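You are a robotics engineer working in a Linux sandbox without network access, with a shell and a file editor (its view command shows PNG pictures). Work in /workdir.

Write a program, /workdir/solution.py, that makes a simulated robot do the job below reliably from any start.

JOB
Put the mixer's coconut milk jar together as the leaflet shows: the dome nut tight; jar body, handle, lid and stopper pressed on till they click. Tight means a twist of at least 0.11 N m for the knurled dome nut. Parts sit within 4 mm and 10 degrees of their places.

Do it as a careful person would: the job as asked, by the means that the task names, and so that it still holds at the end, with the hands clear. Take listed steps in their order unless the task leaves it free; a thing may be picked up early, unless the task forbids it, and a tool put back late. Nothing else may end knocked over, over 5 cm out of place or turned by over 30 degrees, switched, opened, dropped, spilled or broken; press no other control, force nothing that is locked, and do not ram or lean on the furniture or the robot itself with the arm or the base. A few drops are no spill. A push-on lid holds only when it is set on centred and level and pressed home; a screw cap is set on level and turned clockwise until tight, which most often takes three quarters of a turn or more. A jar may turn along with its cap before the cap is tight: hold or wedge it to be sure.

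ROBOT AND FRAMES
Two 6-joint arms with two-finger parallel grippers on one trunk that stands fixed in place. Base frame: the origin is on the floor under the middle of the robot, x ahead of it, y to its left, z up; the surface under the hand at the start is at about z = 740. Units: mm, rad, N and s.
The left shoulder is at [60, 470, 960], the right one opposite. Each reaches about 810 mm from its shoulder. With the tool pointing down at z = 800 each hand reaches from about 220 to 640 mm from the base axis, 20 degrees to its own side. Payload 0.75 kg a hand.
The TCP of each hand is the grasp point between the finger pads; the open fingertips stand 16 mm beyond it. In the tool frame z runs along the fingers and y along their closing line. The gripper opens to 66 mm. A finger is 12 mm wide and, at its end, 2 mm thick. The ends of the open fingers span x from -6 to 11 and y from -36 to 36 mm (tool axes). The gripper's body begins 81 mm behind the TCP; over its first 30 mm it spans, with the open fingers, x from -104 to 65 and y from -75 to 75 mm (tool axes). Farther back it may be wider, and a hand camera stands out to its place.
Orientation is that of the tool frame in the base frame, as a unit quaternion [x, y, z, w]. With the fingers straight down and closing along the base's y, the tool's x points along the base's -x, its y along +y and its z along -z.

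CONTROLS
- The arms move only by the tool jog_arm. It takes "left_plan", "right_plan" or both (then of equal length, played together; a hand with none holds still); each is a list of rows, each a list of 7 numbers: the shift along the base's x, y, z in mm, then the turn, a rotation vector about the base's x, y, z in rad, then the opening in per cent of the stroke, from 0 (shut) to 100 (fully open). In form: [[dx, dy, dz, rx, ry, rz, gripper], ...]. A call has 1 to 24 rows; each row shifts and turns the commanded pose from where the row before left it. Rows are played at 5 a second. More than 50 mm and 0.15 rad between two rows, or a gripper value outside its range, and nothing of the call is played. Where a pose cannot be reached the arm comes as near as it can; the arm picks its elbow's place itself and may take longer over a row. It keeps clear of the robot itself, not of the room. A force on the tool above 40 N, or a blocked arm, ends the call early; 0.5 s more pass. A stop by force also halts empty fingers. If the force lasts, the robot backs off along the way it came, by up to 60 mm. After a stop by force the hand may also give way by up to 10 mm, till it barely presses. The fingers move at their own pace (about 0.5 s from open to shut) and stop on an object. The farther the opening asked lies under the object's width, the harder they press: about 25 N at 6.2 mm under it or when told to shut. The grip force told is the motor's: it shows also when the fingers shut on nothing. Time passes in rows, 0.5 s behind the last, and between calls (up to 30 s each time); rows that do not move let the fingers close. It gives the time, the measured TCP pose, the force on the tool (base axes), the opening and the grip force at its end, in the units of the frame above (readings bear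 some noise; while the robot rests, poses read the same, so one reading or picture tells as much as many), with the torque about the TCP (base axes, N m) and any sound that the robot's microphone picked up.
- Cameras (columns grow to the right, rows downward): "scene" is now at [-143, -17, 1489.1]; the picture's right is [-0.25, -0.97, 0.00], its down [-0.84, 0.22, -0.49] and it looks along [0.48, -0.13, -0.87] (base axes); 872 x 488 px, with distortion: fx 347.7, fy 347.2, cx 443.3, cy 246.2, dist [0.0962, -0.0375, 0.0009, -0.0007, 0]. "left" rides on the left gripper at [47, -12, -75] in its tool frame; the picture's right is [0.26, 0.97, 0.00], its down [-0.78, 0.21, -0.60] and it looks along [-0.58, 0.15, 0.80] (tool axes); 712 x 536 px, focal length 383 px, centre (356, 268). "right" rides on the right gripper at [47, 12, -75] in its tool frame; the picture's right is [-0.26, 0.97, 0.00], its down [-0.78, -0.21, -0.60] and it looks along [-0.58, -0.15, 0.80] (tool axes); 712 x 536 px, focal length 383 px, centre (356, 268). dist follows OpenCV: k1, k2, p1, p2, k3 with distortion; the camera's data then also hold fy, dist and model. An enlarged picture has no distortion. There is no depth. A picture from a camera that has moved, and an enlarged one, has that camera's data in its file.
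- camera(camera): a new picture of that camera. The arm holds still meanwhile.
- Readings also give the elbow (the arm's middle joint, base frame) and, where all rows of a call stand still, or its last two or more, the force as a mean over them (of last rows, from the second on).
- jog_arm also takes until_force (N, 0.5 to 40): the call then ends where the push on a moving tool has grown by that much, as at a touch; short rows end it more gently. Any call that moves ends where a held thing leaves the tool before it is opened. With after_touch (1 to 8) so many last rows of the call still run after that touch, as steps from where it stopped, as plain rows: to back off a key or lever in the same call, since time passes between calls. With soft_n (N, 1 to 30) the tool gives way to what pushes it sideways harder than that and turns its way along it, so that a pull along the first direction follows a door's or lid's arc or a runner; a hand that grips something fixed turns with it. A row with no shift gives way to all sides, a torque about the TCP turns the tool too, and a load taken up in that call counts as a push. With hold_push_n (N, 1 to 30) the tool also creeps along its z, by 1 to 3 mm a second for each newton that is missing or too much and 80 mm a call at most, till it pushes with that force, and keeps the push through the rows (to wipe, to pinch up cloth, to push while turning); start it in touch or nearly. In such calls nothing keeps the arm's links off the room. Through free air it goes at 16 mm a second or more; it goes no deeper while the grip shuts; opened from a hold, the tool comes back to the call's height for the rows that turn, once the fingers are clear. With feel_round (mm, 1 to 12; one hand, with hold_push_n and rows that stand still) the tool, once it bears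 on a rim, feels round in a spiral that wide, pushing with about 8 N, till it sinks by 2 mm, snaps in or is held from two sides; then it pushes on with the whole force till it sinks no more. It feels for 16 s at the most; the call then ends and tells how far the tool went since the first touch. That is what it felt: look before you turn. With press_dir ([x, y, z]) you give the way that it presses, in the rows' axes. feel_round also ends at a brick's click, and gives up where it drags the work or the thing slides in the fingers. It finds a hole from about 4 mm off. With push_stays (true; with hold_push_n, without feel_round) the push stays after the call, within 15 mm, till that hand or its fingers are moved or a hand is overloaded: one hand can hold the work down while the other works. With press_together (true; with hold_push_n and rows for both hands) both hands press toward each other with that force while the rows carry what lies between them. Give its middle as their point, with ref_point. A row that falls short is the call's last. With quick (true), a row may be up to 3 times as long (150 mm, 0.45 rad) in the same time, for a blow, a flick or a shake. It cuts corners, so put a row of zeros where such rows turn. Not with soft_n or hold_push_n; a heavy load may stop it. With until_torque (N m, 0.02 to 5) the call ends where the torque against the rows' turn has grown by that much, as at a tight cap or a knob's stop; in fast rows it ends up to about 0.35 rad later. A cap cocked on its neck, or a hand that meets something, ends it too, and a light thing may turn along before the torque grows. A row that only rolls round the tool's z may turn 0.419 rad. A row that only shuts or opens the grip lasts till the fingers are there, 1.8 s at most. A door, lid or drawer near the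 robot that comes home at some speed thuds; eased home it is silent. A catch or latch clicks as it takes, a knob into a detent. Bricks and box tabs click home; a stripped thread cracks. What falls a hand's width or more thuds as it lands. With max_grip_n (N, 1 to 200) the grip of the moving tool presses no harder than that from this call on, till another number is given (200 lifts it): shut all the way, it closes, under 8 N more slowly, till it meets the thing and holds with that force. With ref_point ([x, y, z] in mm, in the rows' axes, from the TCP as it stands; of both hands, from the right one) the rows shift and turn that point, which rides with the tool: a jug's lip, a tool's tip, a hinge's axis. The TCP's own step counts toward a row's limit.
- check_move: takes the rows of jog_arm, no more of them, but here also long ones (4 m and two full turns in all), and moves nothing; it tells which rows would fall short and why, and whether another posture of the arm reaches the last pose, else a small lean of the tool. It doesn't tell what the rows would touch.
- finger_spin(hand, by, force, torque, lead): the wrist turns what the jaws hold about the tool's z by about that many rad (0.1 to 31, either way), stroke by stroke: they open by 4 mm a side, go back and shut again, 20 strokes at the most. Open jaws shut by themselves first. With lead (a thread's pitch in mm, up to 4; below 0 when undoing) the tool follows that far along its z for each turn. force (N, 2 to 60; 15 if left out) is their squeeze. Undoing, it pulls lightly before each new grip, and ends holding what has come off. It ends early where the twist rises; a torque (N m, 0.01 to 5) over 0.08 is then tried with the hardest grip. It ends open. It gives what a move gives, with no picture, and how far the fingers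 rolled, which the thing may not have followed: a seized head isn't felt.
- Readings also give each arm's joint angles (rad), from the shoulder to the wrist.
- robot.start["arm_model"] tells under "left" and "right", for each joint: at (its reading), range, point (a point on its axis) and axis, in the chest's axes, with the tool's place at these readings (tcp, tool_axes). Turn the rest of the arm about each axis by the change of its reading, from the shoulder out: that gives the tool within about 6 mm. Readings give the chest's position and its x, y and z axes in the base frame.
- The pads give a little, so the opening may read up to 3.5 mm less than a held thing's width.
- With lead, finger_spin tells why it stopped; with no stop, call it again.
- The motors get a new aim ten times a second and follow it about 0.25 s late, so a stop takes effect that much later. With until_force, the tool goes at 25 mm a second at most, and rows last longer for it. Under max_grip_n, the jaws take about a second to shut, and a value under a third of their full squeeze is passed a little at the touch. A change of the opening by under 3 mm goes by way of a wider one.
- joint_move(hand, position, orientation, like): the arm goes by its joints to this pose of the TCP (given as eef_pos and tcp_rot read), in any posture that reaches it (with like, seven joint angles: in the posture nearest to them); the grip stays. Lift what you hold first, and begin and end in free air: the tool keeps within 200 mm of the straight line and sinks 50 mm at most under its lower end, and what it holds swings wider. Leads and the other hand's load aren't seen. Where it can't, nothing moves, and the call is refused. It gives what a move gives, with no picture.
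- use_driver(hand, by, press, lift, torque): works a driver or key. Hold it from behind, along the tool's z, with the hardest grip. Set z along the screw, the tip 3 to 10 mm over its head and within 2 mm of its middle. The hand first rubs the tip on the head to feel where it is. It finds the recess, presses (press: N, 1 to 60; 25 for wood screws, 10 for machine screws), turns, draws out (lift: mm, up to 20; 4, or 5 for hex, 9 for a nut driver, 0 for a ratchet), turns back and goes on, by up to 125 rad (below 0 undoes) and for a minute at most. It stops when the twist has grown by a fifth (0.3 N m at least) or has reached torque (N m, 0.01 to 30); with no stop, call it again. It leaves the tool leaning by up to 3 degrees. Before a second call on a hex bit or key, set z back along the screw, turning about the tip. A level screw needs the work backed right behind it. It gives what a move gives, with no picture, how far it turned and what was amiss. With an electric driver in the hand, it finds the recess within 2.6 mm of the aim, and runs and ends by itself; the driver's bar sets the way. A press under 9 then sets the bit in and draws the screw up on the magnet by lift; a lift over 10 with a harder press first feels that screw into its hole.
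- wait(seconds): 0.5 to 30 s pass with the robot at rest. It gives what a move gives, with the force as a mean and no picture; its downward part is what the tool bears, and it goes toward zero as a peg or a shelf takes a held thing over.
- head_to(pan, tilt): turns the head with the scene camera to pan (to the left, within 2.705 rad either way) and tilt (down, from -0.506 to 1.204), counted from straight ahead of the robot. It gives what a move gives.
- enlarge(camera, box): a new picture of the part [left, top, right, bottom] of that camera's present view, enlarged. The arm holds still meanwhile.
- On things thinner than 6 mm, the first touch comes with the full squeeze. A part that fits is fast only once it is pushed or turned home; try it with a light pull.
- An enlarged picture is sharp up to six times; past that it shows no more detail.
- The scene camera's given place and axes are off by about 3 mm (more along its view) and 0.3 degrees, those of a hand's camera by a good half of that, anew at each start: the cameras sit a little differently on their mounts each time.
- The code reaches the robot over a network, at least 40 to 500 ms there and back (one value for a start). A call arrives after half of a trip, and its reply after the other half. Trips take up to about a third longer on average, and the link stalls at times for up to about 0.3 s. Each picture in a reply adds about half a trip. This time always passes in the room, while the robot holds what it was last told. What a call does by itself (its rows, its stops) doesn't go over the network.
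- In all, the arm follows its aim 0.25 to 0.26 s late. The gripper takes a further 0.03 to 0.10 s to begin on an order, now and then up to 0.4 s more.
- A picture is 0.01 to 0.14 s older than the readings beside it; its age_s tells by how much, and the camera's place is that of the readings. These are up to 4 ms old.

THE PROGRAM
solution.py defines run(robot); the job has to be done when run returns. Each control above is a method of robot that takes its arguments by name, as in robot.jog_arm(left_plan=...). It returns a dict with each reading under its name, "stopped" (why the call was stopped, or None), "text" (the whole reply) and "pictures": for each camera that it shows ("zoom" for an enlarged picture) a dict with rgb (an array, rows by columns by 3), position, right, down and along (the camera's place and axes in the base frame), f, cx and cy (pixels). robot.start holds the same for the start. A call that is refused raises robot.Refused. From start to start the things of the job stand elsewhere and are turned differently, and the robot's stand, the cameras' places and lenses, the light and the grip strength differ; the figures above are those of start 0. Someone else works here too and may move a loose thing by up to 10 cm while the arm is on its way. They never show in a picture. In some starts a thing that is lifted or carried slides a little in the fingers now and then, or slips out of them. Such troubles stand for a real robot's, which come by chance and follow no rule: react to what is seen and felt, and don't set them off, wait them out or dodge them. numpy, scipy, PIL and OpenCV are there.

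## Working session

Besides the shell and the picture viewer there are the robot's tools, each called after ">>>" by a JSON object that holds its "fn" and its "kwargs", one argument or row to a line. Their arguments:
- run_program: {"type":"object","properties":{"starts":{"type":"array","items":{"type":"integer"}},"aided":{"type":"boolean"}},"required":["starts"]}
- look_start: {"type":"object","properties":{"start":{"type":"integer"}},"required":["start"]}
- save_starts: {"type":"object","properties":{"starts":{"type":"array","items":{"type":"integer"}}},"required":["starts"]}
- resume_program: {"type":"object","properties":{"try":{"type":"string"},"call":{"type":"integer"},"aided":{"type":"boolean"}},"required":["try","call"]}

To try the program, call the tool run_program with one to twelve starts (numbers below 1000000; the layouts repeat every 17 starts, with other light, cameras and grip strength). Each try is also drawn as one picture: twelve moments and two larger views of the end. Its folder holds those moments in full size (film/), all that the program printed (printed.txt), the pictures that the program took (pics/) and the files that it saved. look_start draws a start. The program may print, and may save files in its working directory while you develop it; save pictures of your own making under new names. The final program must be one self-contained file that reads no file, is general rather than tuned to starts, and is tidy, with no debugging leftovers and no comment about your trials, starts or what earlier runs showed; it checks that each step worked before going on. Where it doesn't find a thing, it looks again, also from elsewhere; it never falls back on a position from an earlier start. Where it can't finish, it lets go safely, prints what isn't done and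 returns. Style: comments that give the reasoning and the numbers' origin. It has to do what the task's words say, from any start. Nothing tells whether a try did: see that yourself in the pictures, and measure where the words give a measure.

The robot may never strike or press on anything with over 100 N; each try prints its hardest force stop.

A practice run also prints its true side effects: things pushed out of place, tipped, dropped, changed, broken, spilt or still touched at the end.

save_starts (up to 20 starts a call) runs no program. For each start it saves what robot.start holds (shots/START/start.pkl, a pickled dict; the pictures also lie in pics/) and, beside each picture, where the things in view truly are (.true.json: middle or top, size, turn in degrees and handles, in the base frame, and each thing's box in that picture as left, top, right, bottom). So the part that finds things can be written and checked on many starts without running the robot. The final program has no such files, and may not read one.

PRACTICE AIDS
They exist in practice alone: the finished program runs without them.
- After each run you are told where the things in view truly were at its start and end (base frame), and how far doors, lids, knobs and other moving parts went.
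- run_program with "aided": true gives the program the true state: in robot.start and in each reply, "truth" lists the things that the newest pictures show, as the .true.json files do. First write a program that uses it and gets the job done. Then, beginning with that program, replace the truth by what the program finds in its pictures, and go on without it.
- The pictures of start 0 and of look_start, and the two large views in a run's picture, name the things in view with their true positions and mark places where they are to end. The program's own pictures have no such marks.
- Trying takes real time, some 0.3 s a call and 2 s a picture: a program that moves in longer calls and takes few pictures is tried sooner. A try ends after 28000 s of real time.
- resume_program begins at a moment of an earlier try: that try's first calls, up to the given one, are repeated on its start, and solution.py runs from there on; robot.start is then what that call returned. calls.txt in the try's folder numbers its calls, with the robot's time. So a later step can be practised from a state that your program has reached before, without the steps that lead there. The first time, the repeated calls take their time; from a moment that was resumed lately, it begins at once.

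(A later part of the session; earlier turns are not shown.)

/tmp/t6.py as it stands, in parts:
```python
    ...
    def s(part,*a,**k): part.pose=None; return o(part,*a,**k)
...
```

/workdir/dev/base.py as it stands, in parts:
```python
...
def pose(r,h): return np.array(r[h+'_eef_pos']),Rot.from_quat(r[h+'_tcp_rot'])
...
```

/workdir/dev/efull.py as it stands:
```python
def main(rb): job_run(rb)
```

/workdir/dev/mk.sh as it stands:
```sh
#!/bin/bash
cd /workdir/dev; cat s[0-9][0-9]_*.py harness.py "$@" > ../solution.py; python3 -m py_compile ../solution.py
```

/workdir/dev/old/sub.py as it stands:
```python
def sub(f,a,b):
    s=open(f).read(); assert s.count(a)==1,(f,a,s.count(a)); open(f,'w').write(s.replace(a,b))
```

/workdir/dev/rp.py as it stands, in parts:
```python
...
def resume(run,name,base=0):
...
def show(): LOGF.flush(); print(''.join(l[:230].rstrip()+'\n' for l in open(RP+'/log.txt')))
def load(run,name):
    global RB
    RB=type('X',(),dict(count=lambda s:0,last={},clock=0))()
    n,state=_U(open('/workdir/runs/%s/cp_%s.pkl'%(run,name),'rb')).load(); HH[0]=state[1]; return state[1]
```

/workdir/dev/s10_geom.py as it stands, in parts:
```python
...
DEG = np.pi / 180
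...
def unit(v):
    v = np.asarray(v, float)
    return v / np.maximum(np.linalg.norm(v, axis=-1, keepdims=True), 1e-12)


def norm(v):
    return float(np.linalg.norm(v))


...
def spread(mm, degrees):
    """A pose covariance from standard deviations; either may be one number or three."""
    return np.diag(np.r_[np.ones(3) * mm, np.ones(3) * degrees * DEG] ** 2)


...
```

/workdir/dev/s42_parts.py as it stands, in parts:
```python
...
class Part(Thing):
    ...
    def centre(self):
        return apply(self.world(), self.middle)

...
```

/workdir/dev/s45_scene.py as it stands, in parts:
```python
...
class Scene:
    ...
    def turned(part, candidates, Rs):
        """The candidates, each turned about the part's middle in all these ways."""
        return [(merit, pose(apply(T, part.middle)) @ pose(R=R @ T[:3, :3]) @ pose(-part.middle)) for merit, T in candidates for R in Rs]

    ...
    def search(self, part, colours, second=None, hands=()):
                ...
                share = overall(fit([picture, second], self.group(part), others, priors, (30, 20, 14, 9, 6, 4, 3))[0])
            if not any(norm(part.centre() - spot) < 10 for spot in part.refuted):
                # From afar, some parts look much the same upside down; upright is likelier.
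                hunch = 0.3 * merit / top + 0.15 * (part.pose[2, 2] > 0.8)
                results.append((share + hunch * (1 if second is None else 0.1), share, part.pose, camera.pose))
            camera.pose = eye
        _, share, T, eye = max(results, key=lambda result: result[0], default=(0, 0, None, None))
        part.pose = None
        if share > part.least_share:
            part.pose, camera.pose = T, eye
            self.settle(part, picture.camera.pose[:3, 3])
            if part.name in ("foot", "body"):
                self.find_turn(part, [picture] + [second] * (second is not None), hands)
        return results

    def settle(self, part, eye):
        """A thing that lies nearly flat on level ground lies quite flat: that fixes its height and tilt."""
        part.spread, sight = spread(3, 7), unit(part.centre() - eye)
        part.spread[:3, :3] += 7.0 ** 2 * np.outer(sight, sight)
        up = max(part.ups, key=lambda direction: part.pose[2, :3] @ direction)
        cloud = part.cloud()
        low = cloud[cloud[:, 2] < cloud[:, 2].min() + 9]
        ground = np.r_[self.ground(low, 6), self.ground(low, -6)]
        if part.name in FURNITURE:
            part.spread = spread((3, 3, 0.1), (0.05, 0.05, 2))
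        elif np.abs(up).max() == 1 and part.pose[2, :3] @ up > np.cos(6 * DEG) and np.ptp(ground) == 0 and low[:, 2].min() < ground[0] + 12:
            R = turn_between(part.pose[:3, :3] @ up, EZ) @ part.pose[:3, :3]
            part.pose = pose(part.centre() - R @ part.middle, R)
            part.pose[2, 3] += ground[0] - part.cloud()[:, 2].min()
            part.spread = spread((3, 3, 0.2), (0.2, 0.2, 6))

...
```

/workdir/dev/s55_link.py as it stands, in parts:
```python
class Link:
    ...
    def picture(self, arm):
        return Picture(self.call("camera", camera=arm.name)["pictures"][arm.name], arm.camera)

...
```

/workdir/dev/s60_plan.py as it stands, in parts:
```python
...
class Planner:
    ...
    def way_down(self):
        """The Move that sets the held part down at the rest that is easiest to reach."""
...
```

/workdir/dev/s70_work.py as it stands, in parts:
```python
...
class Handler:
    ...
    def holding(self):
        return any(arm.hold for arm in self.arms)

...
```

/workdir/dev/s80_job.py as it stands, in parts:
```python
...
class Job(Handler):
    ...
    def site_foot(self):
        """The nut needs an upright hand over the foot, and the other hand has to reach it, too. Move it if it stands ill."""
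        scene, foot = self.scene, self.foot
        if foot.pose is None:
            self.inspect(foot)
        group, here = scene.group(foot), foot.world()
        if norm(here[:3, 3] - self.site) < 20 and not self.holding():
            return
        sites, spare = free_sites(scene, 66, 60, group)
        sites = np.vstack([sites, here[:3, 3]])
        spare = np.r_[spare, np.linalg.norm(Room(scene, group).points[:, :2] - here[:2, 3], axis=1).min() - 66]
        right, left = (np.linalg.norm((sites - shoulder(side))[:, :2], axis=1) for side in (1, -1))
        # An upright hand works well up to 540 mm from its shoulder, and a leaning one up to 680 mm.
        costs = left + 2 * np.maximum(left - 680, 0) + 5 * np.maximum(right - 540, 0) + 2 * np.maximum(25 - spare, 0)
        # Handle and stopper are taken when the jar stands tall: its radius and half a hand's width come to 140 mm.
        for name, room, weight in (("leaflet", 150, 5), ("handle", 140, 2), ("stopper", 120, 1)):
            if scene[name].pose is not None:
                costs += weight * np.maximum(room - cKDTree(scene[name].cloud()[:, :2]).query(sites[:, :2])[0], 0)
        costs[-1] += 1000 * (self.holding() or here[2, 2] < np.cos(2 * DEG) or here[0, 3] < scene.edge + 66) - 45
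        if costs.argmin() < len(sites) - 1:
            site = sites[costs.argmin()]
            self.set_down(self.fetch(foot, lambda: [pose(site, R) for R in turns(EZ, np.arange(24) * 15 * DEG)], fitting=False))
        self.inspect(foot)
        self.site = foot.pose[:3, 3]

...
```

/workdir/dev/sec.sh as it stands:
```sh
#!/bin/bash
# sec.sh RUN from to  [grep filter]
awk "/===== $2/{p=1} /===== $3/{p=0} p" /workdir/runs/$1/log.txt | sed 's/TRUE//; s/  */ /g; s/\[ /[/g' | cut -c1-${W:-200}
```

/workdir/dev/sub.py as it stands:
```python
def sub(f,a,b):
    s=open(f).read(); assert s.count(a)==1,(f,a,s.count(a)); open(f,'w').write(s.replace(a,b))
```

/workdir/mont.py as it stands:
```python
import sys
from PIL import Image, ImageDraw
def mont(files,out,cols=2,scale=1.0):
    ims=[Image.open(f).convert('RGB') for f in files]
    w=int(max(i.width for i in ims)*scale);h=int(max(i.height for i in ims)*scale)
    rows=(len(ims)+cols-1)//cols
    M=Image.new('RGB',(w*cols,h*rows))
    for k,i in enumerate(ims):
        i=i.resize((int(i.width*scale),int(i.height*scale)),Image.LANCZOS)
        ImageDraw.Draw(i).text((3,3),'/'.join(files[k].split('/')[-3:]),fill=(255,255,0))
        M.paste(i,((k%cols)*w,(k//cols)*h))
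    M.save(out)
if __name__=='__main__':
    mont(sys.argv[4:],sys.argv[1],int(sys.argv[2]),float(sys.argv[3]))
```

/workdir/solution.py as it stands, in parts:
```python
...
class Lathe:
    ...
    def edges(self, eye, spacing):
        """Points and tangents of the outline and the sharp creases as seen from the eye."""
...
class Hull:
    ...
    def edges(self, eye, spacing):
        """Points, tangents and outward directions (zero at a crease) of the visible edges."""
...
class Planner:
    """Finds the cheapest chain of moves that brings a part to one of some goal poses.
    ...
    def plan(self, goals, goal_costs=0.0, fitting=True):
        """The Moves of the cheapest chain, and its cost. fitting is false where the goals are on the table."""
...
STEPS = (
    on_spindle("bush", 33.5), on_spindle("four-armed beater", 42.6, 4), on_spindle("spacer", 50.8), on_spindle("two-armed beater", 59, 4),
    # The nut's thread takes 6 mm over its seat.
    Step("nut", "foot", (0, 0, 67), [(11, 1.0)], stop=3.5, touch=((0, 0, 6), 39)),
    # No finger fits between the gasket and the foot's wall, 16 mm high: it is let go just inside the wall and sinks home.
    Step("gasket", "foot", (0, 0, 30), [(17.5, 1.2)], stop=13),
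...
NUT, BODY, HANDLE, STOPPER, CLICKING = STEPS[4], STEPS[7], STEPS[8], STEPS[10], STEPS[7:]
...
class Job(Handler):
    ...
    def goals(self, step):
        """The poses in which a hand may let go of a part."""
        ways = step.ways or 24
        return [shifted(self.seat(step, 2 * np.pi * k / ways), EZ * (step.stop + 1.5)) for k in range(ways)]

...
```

```bash
cd /workdir; sed -i '1i from copy import deepcopy\n' dev/s10_geom.py; sed -n 118,135p runs/049_start50/log.txt | sed 's/TRUE//; s/  */ /g; s/\[ /[/g' | cut -c1-230; rm -f /tmp/m.png; python3 mont.py /tmp/m.png 2 0.7 runs/049_start50/look07[234].jpg; python3 - <<'E'
import pickle
L=pickle.load(open('/workdir/runs/049_start50/log.pkl','rb'))
for i in (314,317): print(L[i][0],L[i][2].get('left_joint angles'))
E
```

```text
RECOVER #318
SURVEY L75 #328 foot [455. -118. 779.] y76 t0; bush [371. -352. 763.] y-89 t0; four-a [375. -482. 763.] y-89 t0; spacer [436. -350. 763.] y-89 t0; two-ar [456. -480. 763.] y-88 t0; nut [344. -139. 750.] y0 t0; gasket [396. -272. 7
===== handle #328 t502
 L76 #330 l 1.6mm 0.5d | handle 0.96/77 1.8mm 9.2d 
 INSPECT L77 #333 12s handle [324. 120. 760.] y-127 t90 -> [324. 120. 762.] y-127 t90 ['0.84 t90', '0.83 t90', '0.30 t61', '0.13 t89'] handle [324, 125, 763] y-127.0 t90
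 PLAN handle 3.1s cost 16.7 (l 114 10>35 [354. 30.] AIR) (r 17 45>0 [440. -180.])
 L78 #336 l 0.7mm 0.1d | handle 0.85/263 0.7mm 4.2d 
 L79 #338 l 0.6mm 0.1d | handle 0.97/92 2.9mm 4.3d 
 L80 #341 l 0.4mm 0.1d | handle 0.87/130 2.9mm 6.7d 
 L81 #349 l 1.1mm 0.1d | handle 0.72/327 1.1mm 1.3d 
 TOOK w14.9 q [0.97 0.48 1.82 -0.06 0.66 -2.79] inhand [0.8 0.8 -1.2 0.4 1. 0.5] [325. 120. 791.] y-128 t91 handle [325, 125, 791] y-126.0 t91
 L82 #353 l 1.1mm 0.2d | body 0.75/225 0.2mm 0.1d | handle 0.69/358 1.9mm 1.4d 
 L83 #356 r 1.4mm 0.5d | body 0.82/46 0.1mm 0.2d | handle 0.83/208 2.4mm 0.8d 
 L84 #358 r 0.2mm 0.1d | body 0.60/16 0.0mm 0.1d | handle 0.91/72 0.5mm 0.8d 
 L85 #361 r 0.2mm 0.0d | body 0.54/7 0.0mm 0.0d | handle 0.82/80 2.3mm 0.9d 
 L86 #371 r 1.2mm 0.2d | body 0.87/92 0.2mm 0.1d | handle 0.78/294 1.2mm 1.7d 
 TOOK w18.8 q [0.78 0.28 1.49 0.66 0.95 0.49] inhand [-0.2 2.2 -0.4 -1.7 -0.3 -1. ] [381. -2. 1001.] y0 t47 handle [379, 1, 1001] y0.0 t46
 INSERT q [0.64 0.46 1.35 -0.02 1.37 2.48]
jog_arm [0.99, 0.311, 0.0, 1.777, -0.126, 0.944, -2.74]
jog_arm [0.955, 0.45, 0.0, 1.876, -0.005, 0.609, -2.843]
```

View /tmp/m.png

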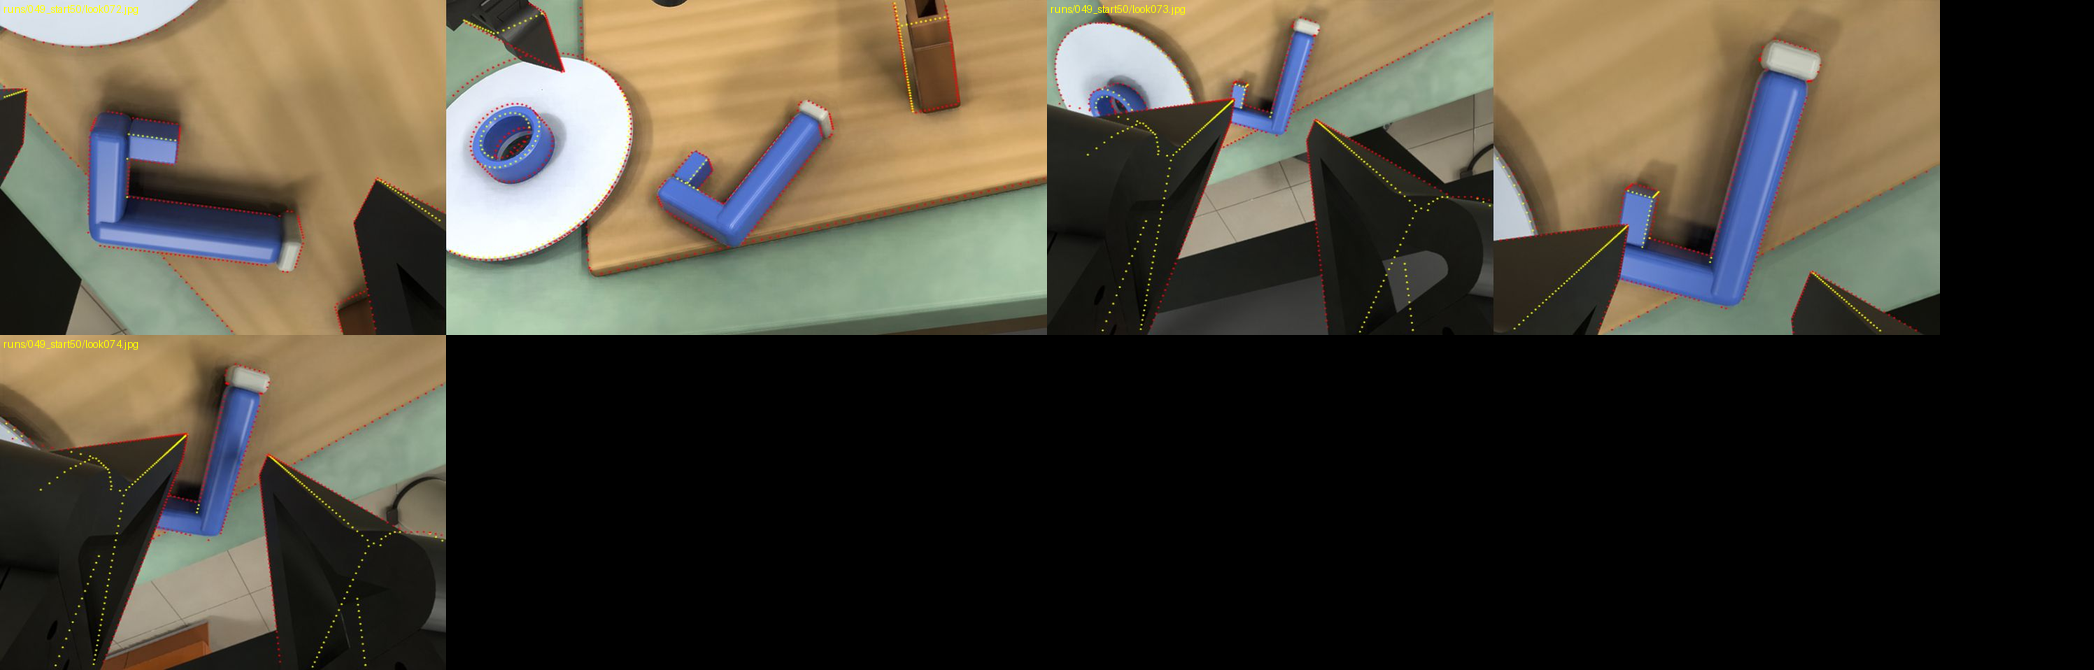

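```bash
cd /workdir/dev
cat > /tmp/e.py <<'E'
from sub import sub
sub('s45_scene.py','''            self.settle(part, picture.camera.pose[:3, 3])
''','''            self.settle(part, picture.camera.pose[:3, 3], 7 if second is None else 2.5)
''')
sub('s45_scene.py','''    def settle(self, part, eye):
        """A thing that lies nearly flat on level ground lies quite flat: that fixes its height and tilt."""
        part.spread, sight = spread(3, 7), unit(part.centre() - eye)
        part.spread[:3, :3] += 7.0 ** 2 * np.outer(sight, sight)
''','''    def settle(self, part, eye, doubt=7.0):
        """Set how sure a pose is: to doubt degrees, and as many mm in depth. A thing that lies nearly flat on level ground lies quite flat."""
        part.spread, sight = spread(3, doubt), unit(part.centre() - eye)
        part.spread[:3, :3] += doubt ** 2 * np.outer(sight, sight)
''')
E
PYTHONPATH=. python3 /tmp/e.py; cd ..; F='s/TRUE//; s/  */ /g; s/\[ /[/g'; grep -B6 -A4 "SETBACK" runs/049_start60/log.txt | sed "$F" | cut -c1-200;  echo; grep -B8 -A6 "SETBACK" runs/049_start61/log.txt | sed "$F" | cut -c1-200
```

```text
 L92 #395 r 0.2mm 0.0d | gasket 0.90/205 1.2mm 0.4d 
 L93 #400 r 0.5mm 0.2d | gasket 0.90/318 0.9mm 0.7d 
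 TOOK w6.1 q [-0.02 0.41 1.97 0.33 0.76 0.73] inhand [-0.5 0.1 0.6 0.8 -0.8 -0.1] [416. -460. 778.] y98 t10 gasket [411, -450, 779] y10.0 t10
 INSERT q [1.09 0.52 1.59 0.07 1.03 -0.16]
[cp in_gask call 401]
 L94 #403 r 1.2mm 0.4d | foot 0.23/285 1.1mm 2.7d | gasket 0.91/327 0.4mm 0.6d off [0.6 -3.8 45.6] rot [-0.7 0.8 -0. ] r foot [305, -69, 779] y-107.0 t0 | gasket [306, -76, 820] y136.0 t1
SETBACK #403 the foot is not where it was @ ['fit_part', 'put_on', 'insert', 'watch', 'expect']
RECOVER #403
SURVEY L95 #410 foot [314. -72. 779.] y-17 t0; sleeve [533. 272. 802.] y-1 t1; body [485. 84. 804.] y5 t0; handle [351. 211. 763.] y-176 t90; lid [354. 331. 761.] y3 t8; stoppe [324. -188. 757.] y-0 t
===== gasket #410 t655
 PLAN gasket 6.8s cost 10.0 (r 445 3>0 [314. -72.])

 INSPECT L78 #336 33s foot [358. -194. 779.] y-95 t0 -> [358. -195. 779.] y-96 t0 ['0.69 t0', '0.64 t0', '0.56 t0', '0.55 t0'] r foot [358, -195, 779] y175.0 t0
 PLAN foot 7.1s cost 7.3 (r 226 10>10 [373. -168.])
 L79 #339 r 0.8mm 0.2d | foot 0.64/524 1.2mm 0.1d | nut 0.52/75 0.2mm 0.1d off [0. -0.1 -1. ] rot [-0.4 -1.2 -0. ] r foot [358, -195, 779] y175.0 t0 | me nut [358, -195, 817] y-29.0 t0
 L80 #341 r 0.1mm 0.2d | foot 0.60/245 0.4mm 0.0d | nut 0.76/44 0.2mm 0.1d off [-0. 0.1 -1.1] rot [-0.5 -1.2 -0. ] r foot [358, -195, 779] y175.0 t0 | me nut [358, -195, 817] y-29.0 t0
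 L81 #343 r 0.2mm 0.1d | foot 0.53/216 0.1mm 0.3d | nut 0.48/20 0.2mm 0.0d off [-0.2 0.2 -1.1] rot [-0.6 -1.2 -0. ] r foot [358, -195, 779] y175.0 t0 | me nut [358, -195, 817] y-29.0 t0
 L82 #349 r 0.0mm 0.0d | foot 0.54/327 1.3mm 1.4d | nut 0.54/38 0.1mm 0.0d off [-0.2 0.2 -1.1] rot [-0.5 -1.4 -0. ] r foot [358, -194, 802] y174.0 t0 | me nut [358, -194, 840] y-30.0 t0
 TOOK w6.2 q [0.7 0.58 1.59 0.15 1. 1.24] inhand [1.5 -0.3 -1.2 0.1 -0.1 1.5] [357. -193. 802.] y-97 t0 r foot [358, -194, 802] y174.0 t0
 L83 #352 r 0.2mm 0.1d | foot 0.08/303 1.4mm 1.0d | nut 0.08/42 0.1mm 0.0d off [-0.2 -0.2 -1. ] rot [1.2 -0. 0. ] r foot [364, -163, 779] y-108.0 t0 | me nut [364, -163, 817] y49.0 t0
SETBACK #352 the foot is not where it was @ ['site_foot', 'set_down', 'check_hold', 'expect']
RECOVER #352
 #353 STOP stopped in row 1 (right hand): the held thing left the tool; the commanded pose is now the measured one
RECOVER #354
SURVEY L84 #361 foot [371. -172. 779.] y163 t0; gasket [631. -399. 753.] y-3 t12; sleeve [595. 199. 803.] y-179 t172; body [557. 2. 804.] y176 t0; handle [368. -0. 763.] y-172 t90; lid [431. 186. 764.
===== gasket #361 t545
[cp gask call 361]
```

```bash
cd /workdir; for s in 47 49 57 58 59 60 61 62; do echo -n "$s: "; grep -E "=====|PLAN foot|INSPECT.*s foot" runs/049_start$s/log.txt | sed -E 's/===== (....).*/\1/; s/ PLAN foot.*(\[.*\]).*/MOVE\1/; s/ INSPECT.*-> \[ *([-0-9]+)\. +([-0-9]+)\..*/(\1,\2)/' | tr '\n' ' '; echo; done; rm -f /tmp/m.png; python3 mont.py /tmp/m.png 1 1 runs/049_start60/look094.jpg; sed -n '/roll/,/===== gasket/p' runs/049_start60/log.txt | tail -32 | sed 's/TRUE//; s/  */ /g; s/\[ /[/g' | cut -c1-200 | head -14
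```

```text
47: (374,-142) bush four spac two- nut  gask slee slee slee slee slee slee 
49: (550,-113) MOVE[ 491. -144.] (491,-143) bush four spac two- nut  gask slee body body body body body body 
57: (362,-225) MOVE[ 327. -168.] (327,-167) bush four spac two- nut  gask slee body hand lid  stop 
58: (465,-158) MOVE[ 327. -156.] (326,-157) bush four spac two- nut  nut  nut  (316,-176) gask slee body hand lid  stop 
59: (383,-126) MOVE[337. -48.] (419,-83) MOVE[337. -48.] (339,-46) bush four spac two- nut  gask slee body hand lid  stop 
60: (449,-70) MOVE[327. -48.] (326,-49) bush four spac two- nut  (314,-74) gask gask slee body hand lid  stop 
61: (588,-200) MOVE[ 373. -180.] (376,-179) bush four spac two- nut  (358,-195) MOVE[ 373. -168.] gask slee body hand lid  stop 
62: (464,-81) MOVE[ 459. -108.] (461,-108) bush four spac two- nut  (448,-123) MOVE[ 327. -144.] (330,-142) gask slee slee body hand lid  stop 
 roll {'force': 3} twist 0.083 z 831.9 w 22.3 [-7.3 -10.6 11.3]
 roll {} twist 0.089 z 832.1 w 38.8 [4.7 6. 0. ]
 L77 #304 r 1.9mm 0.3d | foot 0.60/171 2.9mm 0.3d | nut 0.80/62 0.4mm 0.0d off [0. 0. 4.6] rot [-0. 0. -0.] r foot [313, -51, 779] y-90.0 t0 | me nut [313, -51, 823] y-122.0 t0
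 roll {'force': 3} twist 0.110 z 827.9 w 22.0 [-0.5 -2.2 9. ]
 roll {} twist 0.050 z 829.3 w 39.2 [2.9 2.5 -0.9]
 L78 #313 r 0.9mm 0.3d | foot 0.75/204 0.9mm 2.4d | nut 0.79/67 0.0mm 0.0d off [0. 0. 4.5] rot [-0. -0.1 0. ] r foot [310, -55, 779] y-94.0 t0 | me nut [310, -55, 822] y-76.0 t0
 roll {'force': 3} twist 0.080 z 827.5 w 22.5 [-2.8 -3.1 5.3]
 roll {} twist 0.099 z 829.1 w 39.7 [4.1 4.1 -1. ]
 L79 #322 r 0.2mm 0.1d | foot 0.75/208 2.0mm 1.9d | nut 0.76/65 0.4mm 0.0d off [0. 0.1 4.1] rot [-0. -0. 0.] r foot [309, -58, 779] y-96.0 t0 | me nut [309, -58, 821] y-32.0 t0
 roll {'force': 3} twist 0.053 z 827.5 w 22.4 [-0.7 -0.9 6. ]
 roll {} twist 0.128 z 828.2 w 39.5 [0. -0.3 -0.3]
 L80 #333 r 0.3mm 0.1d | foot 0.73/205 0.8mm 3.8d | nut 0.77/63 0.5mm 0.0d off [0.1 0.1 3.6] rot [-0.1 0. -0. ] r foot [307, -62, 779] y-99.0 t0 | me nut [307, -62, 820] y12.0 t0
 roll {'force': np.int64(10)} twist 0.143 z 824.9 w 22.3 [1.2 2.9 9.9]
 roll {} twist 0.062 z 834.9 w 39.1 [0.3 0.7 -0.8]
```

View /tmp/m.png

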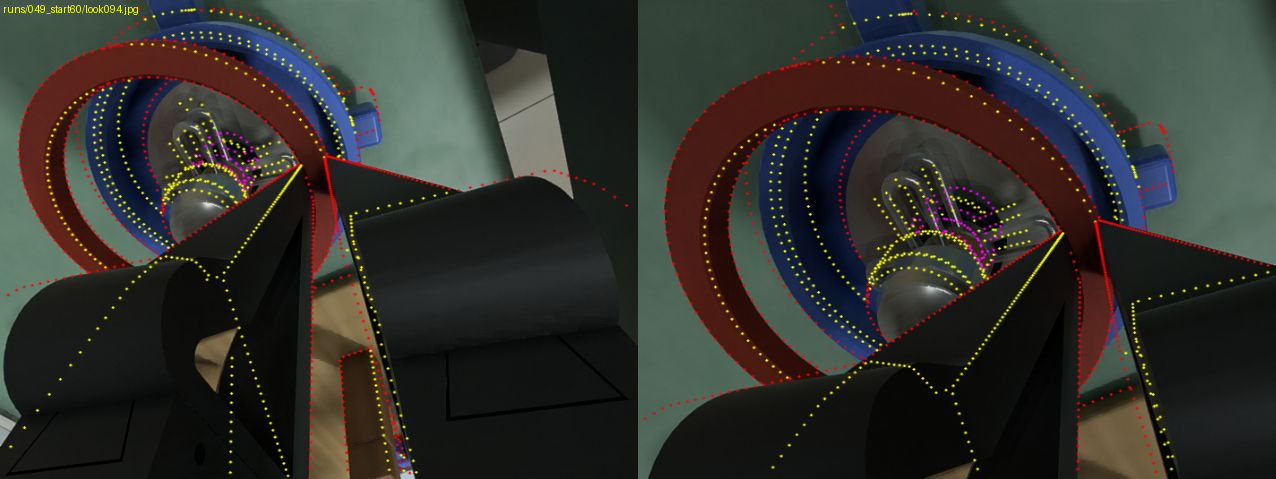

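```bash
cd /workdir/dev
cat > /tmp/e.py <<'E'
from sub import sub
sub('s80_job.py','''        if norm(here[:3, 3] - self.site) < 20 and not self.holding():
            return
''','''        unsteady = self.holding() or here[2, 2] < np.cos(2 * DEG) or here[0, 3] < scene.edge + 55
        # The foot wanders by up to 30 mm as the nut is turned.
        if norm(here[:3, 3] - self.site) < 40 and not unsteady:
            return
''')
sub('s80_job.py','''1000 * (self.holding() or here[2, 2] < np.cos(2 * DEG) or here[0, 3] < scene.edge + 66) - 45''','''1000 * unsteady - 45''')
E
PYTHONPATH=. python3 /tmp/e.py; cd ..; W=210 dev/sec.sh 049_start58 nut gasket | grep -v "roll" | head -50
```

```text
===== nut #231 t320
[cp nut call 231]
 L59 #233 r 1.0mm 0.5d | nut 0.00/37 0.0mm 0.0d 
 INSPECT L60 #236 5s nut [573. -479. 750.] y0 t0 -> [525. -490. 766.] y-10 t89 ['0.21 t89', '0.21 t89', '0.18 t91', '0.17 t86'] me nut [597, -409, 750] y150.0 t180
 PLAN nut 10.4s cost 34.8 (r 236 1>0 [421. -285.][1. 0. 0.]) (r 231 50>40 [423. -72.][0. 0. 1.]) (r 471 10>10 [459. -108.][0. 0. 1.]) (r 472 0>0 [324. -159.])
 L61 #239 r 0.3mm 0.1d | nut 0.16/194 16.6mm 2.3d 
 L62 #241 r 0.4mm 0.0d | nut 0.24/50 4.7mm 0.9d 
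 L63 #244 r 0.1mm 0.1d | nut 0.22/61 3.9mm 2.3d 
SETBACK #249 the fingers missed the nut @ ['fit_part', 'put_on', 'fetch', 'take']
RECOVER #249
SURVEY L64 #256 foot [324. -159. 779.] y0 t0; nut [509. -467. 759.] y-9 t87; gasket [489. -375. 756.] y0 t1; sleeve [519. 284. 800.] y0 t5; body [459. 38. 804.] y-110 t0; handle [347. 25. 764.] y-175 t91; lid [
===== nut #256 t364
 L65 #258 r 0.8mm 0.5d | nut 0.00/34 0.0mm 0.0d 
 INSPECT L66 #261 9s nut [509. -467. 759.] y-9 t87 -> [520. -504. 750.] y-13 t90 ['0.21 t90', '0.19 t4', '0.17 t91', '0.17 t89'] me nut [597, -409, 750] y150.0 t180
SETBACK #261 no hand has a way to bring the nut to its place @ ['fit_part', 'put_on', 'fetch', 'plan']
RECOVER #261
SURVEY L67 #268 foot [323. -159. 779.] y0 t0; nut [598. -413. 750.] y-0 t0; gasket [490. -375. 755.] y1 t0; sleeve [520. 285. 800.] y-0 t5; body [460. 38. 804.] y-111 t0; handle [347. 25. 764.] y-174 t91; lid [
===== nut #268 t388
 L68 #270 r 0.6mm 0.4d | nut 0.20/38 0.3mm 0.0d 
 INSPECT L69 #273 10s nut [598. -412. 750.] y-0 t0 -> [594. -412. 750.] y-180 t180 ['0.52 t176', '0.39 t1', '0.39 t1', '0.39 t1'] me nut [597, -409, 750] y150.0 t180
 PLAN nut 16.7s cost 41.1 (r 240 50>40 [426. -286.][1. 0. 0.]) (r 231 50>40 [423. -72.][0. 0. 1.]) (r 471 10>10 [459. -108.][0. 0. 1.]) (r 472 0>0 [323. -159.])
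 L70 #276 r 0.5mm 0.3d | nut 0.32/244 2.1mm 0.0d 
 L71 #278 r 1.0mm 0.2d | foot 1.00/3 0.3mm 0.0d | nut 0.49/52 1.0mm 0.0d 
 L72 #280 r 0.7mm 0.2d | nut 0.52/66 1.1mm 0.0d 
 L73 #285 r 0.3mm 0.1d | foot 0.99/12 0.5mm 0.2d | nut 0.28/297 0.8mm 0.3d 
 TOOK w23.3 q [-0.19 1. 1.14 0.94 1.31 -2.07] inhand [-0.3 -0.9 -0.9 -0.5 0.8 0.1] [596. -409. 777.] y-92 t180 me nut [598, -408, 776] y149.0 t179
 L74 #289 r 0.7mm 0.1d | foot 0.86/55 0.7mm 0.0d | nut 0.29/297 0.4mm 0.3d 
 L75 #296 r 0.6mm 0.1d | foot 0.83/100 0.7mm 0.3d | nut 0.49/31 1.4mm 0.1d 
 INSPECT L76 #299 9s nut [428. -277. 764.] y-90 t90 -> [426. -278. 764.] y-90 t90 ['0.38 t90', '0.33 t85', '0.32 t93', '0.30 t89'] me nut [430, -275, 764] y3.0 t86
 PLAN nut 5.1s cost 28.2 (r 231 50>40 [411. -72.][0. 0. 1.]) (r 436 10>10 [279. 12.][0. 0. 1.]) (r 472 0>0 [323. -158.])
 L77 #302 r 1.4mm 0.3d | foot 0.82/34 0.3mm 0.0d | nut 0.42/255 1.0mm 0.2d 
 L78 #304 r 0.9mm 0.1d | nut 0.71/57 0.3mm 0.3d 
 L79 #307 r 0.1mm 0.1d | nut 0.59/70 1.0mm 0.6d 
 L80 #311 r 0.4mm 0.1d | nut 0.35/344 1.2mm 0.9d 
 RECONSIDER nut 7.2mm 12.3d
 L81 #313 r 0.3mm 0.0d | nut 0.45/252 0.7mm 0.5d 
 TOOK w23.2 q [0.76 0.87 1.36 -0.58 1.58 2.55] inhand [-0.3 -1.7 7.2 0.4 12.9 0.6] [426. -284. 787.] y-89 t77 me nut [429, -276, 789] y3.0 t86
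 L82 #316 r 0.8mm 0.1d | foot 0.75/55 0.8mm 0.2d | nut 0.55/254 0.2mm 0.4d 
 L83 #323 r 0.2mm 0.1d | foot 0.88/94 0.3mm 0.1d | nut 0.04/40 0.1mm 0.0d 
 INSPECT L84 #326 20s nut [414. -71. 750.] y-60 t0 -> [421. -75. 750.] y-0 t0 ['0.40 t1', '0.39 t1', '0.40 t1', '0.33 t174'] me nut [423, -72, 750] y54.0 t0
 PLAN nut 4.4s cost 14.3 (r 16 10>10 [519. -168.][0. 0. 1.]) (r 17 0>0 [324. -159.])
 L85 #329 r 0.7mm 0.5d | nut 0.33/252 0.5mm 0.0d 
 L86 #331 r 1.2mm 0.3d | nut 0.35/55 0.8mm 0.0d 
 L87 #335 r 0.6mm 0.1d | nut 0.34/70 0.9mm 0.0d 
 L88 #340 r 0.3mm 0.1d | nut 0.29/299 0.4mm 0.7d 
 RECONSIDER nut 0.4mm 5.6d
 L89 #342 r 0.3mm 0.1d | nut 0.24/258 0.2mm 0.3d 
 TOOK w23.4 q [0.84 0.73 1.4 -0.01 0.82 0.21] inhand [0.3 0.3 0.6 3.6 5.3 -0. ] [420. -73. 779.] y129 t6 me nut [424, -70, 780] y54.0 t0
 L90 #345 r 0.6mm 0.1d | nut 0.26/254 0.1mm 0.5d 
 L91 #352 r 0.8mm 0.3d | nut 0.22/38 0.7mm 0.0d 
```

```bash
cd /workdir; grep -h "INSPECT.*s nut" runs/04[4-9]*/log.txt | sed -E 's/.*-> //; s/  */ /g; s/\[ /[/g; s/TRUE me nut//' | cut -c1-130 | sort -t"'" -k2 | head -24; grep -h "INSPECT" runs/04[6-9]*/log.txt | grep -v NONE | sed -E "s/.* [0-9]+s ([a-z-]+) .*-> .*\['([0-9.]+) .*/\1 \2/" | sort | awk '{if($1!=p){printf "\n%s:",$1;n=0} p=$1; if(n++<6) printf " %s",$2}'
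```

```text
[525. -490. 766.] y-10 t89 ['0.21 t89', '0.21 t89', '0.18 t91', '0.17 t86']  [597, -409, 750] y150.0 t180
[520. -504. 750.] y-13 t90 ['0.21 t90', '0.19 t4', '0.17 t91', '0.17 t89']  [597, -409, 750] y150.0 t180
[476. -152. 752.] y91 t90 ['0.30 t87', '0.25 t176', '0.24 t88', '0.24 t90']  [470, -154, 752] y-4.0 t86
[495. -136. 750.] y13 t0 ['0.35 t1', '0.34 t1', '0.34 t1', '0.27 t173']  [490, -132, 750] y97.0 t0
[521. -242. 764.] y150 t90 ['0.35 t91', '0.35 t91', '0.30 t94', '0.27 t98']  [514, -243, 764] y-119.0 t86
[659. -348. 750.] y10 t0 ['0.36 t0', '0.35 t0', '0.35 t0', '0.29 t172']  [657, -339, 750] y83.0 t0
[361. -106. 750.] y0 t0 ['0.36 t0', '0.36 t0', '0.36 t0', '0.36 t0']  [364, -102, 750] y147.0 t0
[584. -83. 750.] y1 t0 ['0.37 t1', '0.37 t1', '0.36 t1', '0.25 t172']  [582, -81, 750] y82.0 t0
[370. -163. 750.] y1 t0 ['0.37 t2', '0.37 t1', '0.34 t1', '0.34 t0']  [365, -165, 750] y-68.0 t0
[344. -213. 750.] y1 t0 ['0.37 t2', '0.37 t2', '0.37 t2', '0.33 t2']  [349, -214, 750] y-84.0 t0
[275. -90. 750.] y120 t0 ['0.38 t1', '0.39 t1', '0.38 t1', '0.38 t1']  [273, -87, 750] y143.0 t0
[426. -278. 764.] y-90 t90 ['0.38 t90', '0.33 t85', '0.32 t93', '0.30 t89']  [430, -275, 764] y3.0 t86
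[519. -169. 750.] y-0 t0 ['0.39 t3', '0.39 t3', '0.34 t174', '0.34 t174']  [521, -165, 750] y45.0 t0
[421. -75. 750.] y-0 t0 ['0.40 t1', '0.39 t1', '0.40 t1', '0.33 t174']  [423, -72, 750] y54.0 t0
[582. -277. 750.] y-0 t0 ['0.41 t2', '0.41 t2', '0.41 t2', '0.33 t174']  [575, -277, 750] y-139.0 t0
[544. -217. 761.] y-0 t3 ['0.41 t3', '0.41 t2', '0.41 t2', '0.38 t172']  [536, -207, 762] y15.0 t0
[463. -152. 750.] y0 t0 ['0.42 t0', '0.40 t1', '0.40 t2', '0.40 t2']  [464, -152, 750] y147.0 t0
[561. -175. 750.] y-0 t0 ['0.43 t1', '0.43 t1', '0.42 t1', '0.33 t173']  [550, -171, 750] y-98.0 t0
[308. -161. 750.] y-1 t0 ['0.44 t1', '0.43 t1', '0.43 t2', '0.36 t174']  [312, -159, 750] y-25.0 t0
[570. -346. 750.] y-0 t0 ['0.46 t1', '0.46 t1', '0.46 t1', '0.46 t1']  [571, -340, 750] y-27.0 t0
[545. -450. 761.] y6 t2 ['0.49 t2', '0.46 t4', '0.33 t173', '0.32 t174']  [546, -449, 762] y-49.0 t0
[594. -412. 750.] y-180 t180 ['0.52 t176', '0.39 t1', '0.39 t1', '0.39 t1']  [597, -409, 750] y150.0 t180
[571. -253. 761.] y-0 t1 ['0.60 t1', '0.60 t1', '0.50 t14', '0.44 t174']  [563, -252, 762] y-175.0 t0
[288. -252. 761.] y6 t1 ['0.60 t1', '0.60 t1', '0.60 t1', '0.60 t1']  [281, -248, 762] y-24.0 t0

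body: 0.60 0.61 0.61 0.62 0.64 0.65
foot: 0.66 0.66 0.67 0.68 0.69 0.69
gasket: 0.74 0.87 0.89 0.91 0.91 0.91
handle: 0.77 0.82 0.83 0.84 0.84 0.86
lid: 0.90 0.91 0.91 0.92 0.93 0.93
nut: 0.21 0.21 0.30 0.35 0.35 0.36
sleeve: 0.37 0.46 0.47 0.49 0.51 0.51
stopper: 0.54 0.58 0.64 0.65 0.66 0.67
```

```bash
cd /workdir/dev
cat > /tmp/e.py <<'E'
from sub import sub
sub('s45_scene.py','''        if share > part.least_share:
            part.pose, camera.pose = T, eye
''','''        # From close by, even the nut shows over a quarter of its edges.
        if share > max(part.least_share, 0.26 * (second is not None)):
            part.pose, camera.pose = T, eye
''')
E
PYTHONPATH=. python3 /tmp/e.py; ./mk.sh x2.py efull.py; cat > /tmp/t7.py <<'E'
exec(open('/workdir/dev/rp.py').read())
H=resume('049_start49','in_body'); arm=[a for a in H.arms if a.hold][0]; P=H.scene['body']
t=time.time(); m=Planner(H.scene,H.arms,P).way_down(); print(m.goal.round(2),m.drop,time.time()-t)
Planner(H.scene,H.arms,P).plan(H.goals(BODY))
for r,c in (('049_start57','in_hand'),('049_start57','in_lid'),('049_start57','in_gask'),('049_start57','in_nut'),('049_start57','in_four'),('049_start57','in_stop'),('049_start57','in_slee')):
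    H=resume(r,c); arm=[a for a in H.arms if a.hold][0]; P=arm.hold.part
    t=time.time(); m=Planner(H.scene,H.arms,P).way_down(); print(P.name,m.goal[:3,3].round(),m.goal[2,:3].round(1),m.drop,time.time()-t)
    Planner(H.scene,H.arms,P).plan(H.goals([s for s in STEPS if s.name==P.name][0]))
show()
E
OMP_NUM_THREADS=1 python3 /tmp/t7.py; python3 -m pyflakes ../solution.py 2>/dev/null | head
```

```text
[[  -0.      1.      0.    548.35]
 [  -1.     -0.      0.   -361.99]
 [   0.      0.      1.    752.  ]
 [   0.      0.      0.      1.  ]] 26 0.5625536441802979
handle [459.  72. 723.] [0.9 0.  0.5] 26 0.46405696868896484
lid [328. 300. 740.] [0. 0. 1.] 26 0.45063185691833496
gasket [ 469. -264.  740.] [0. 0. 1.] 26 0.9516189098358154
nut [399. -60. 752.] [0. 0. 1.] 26 0.48089075088500977
four-armed beater [ 489. -192.  740.] [0. 0. 1.] 26 0.20816755294799805
stopper [442. -48. 752.] [0. 0. 1.] 26 0.909531831741333
sleeve [ 448. -144.  740.] [0. 0. 1.] 26 1.1822326183319092
 PLAN body 2.7s cost 13.4 (r 281 40>41 [ 480. -158.])
 PLAN handle 1.0s cost 7.8 (r 17 2>1 [ 341. -117.])
 PLAN lid 8.0s cost 13.2 (l 231 40>40 [ 323. -178.])
 PLAN gasket 9.2s cost 10.1 (r 181 1>1 [ 321. -180.])
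 PLAN nut 6.3s cost 7.0 (r 542 1>1 [ 325. -172.])
 PLAN four-armed beater 0.9s cost 8.2 (r 7 1>1 [ 326. -168.])
 PLAN stopper 11.2s cost 8.1 (r 264 21>21 [ 322. -178.])
 PLAN sleeve 10.1s cost 7.0 (r 419 1>1 [ 322. -178.])
```

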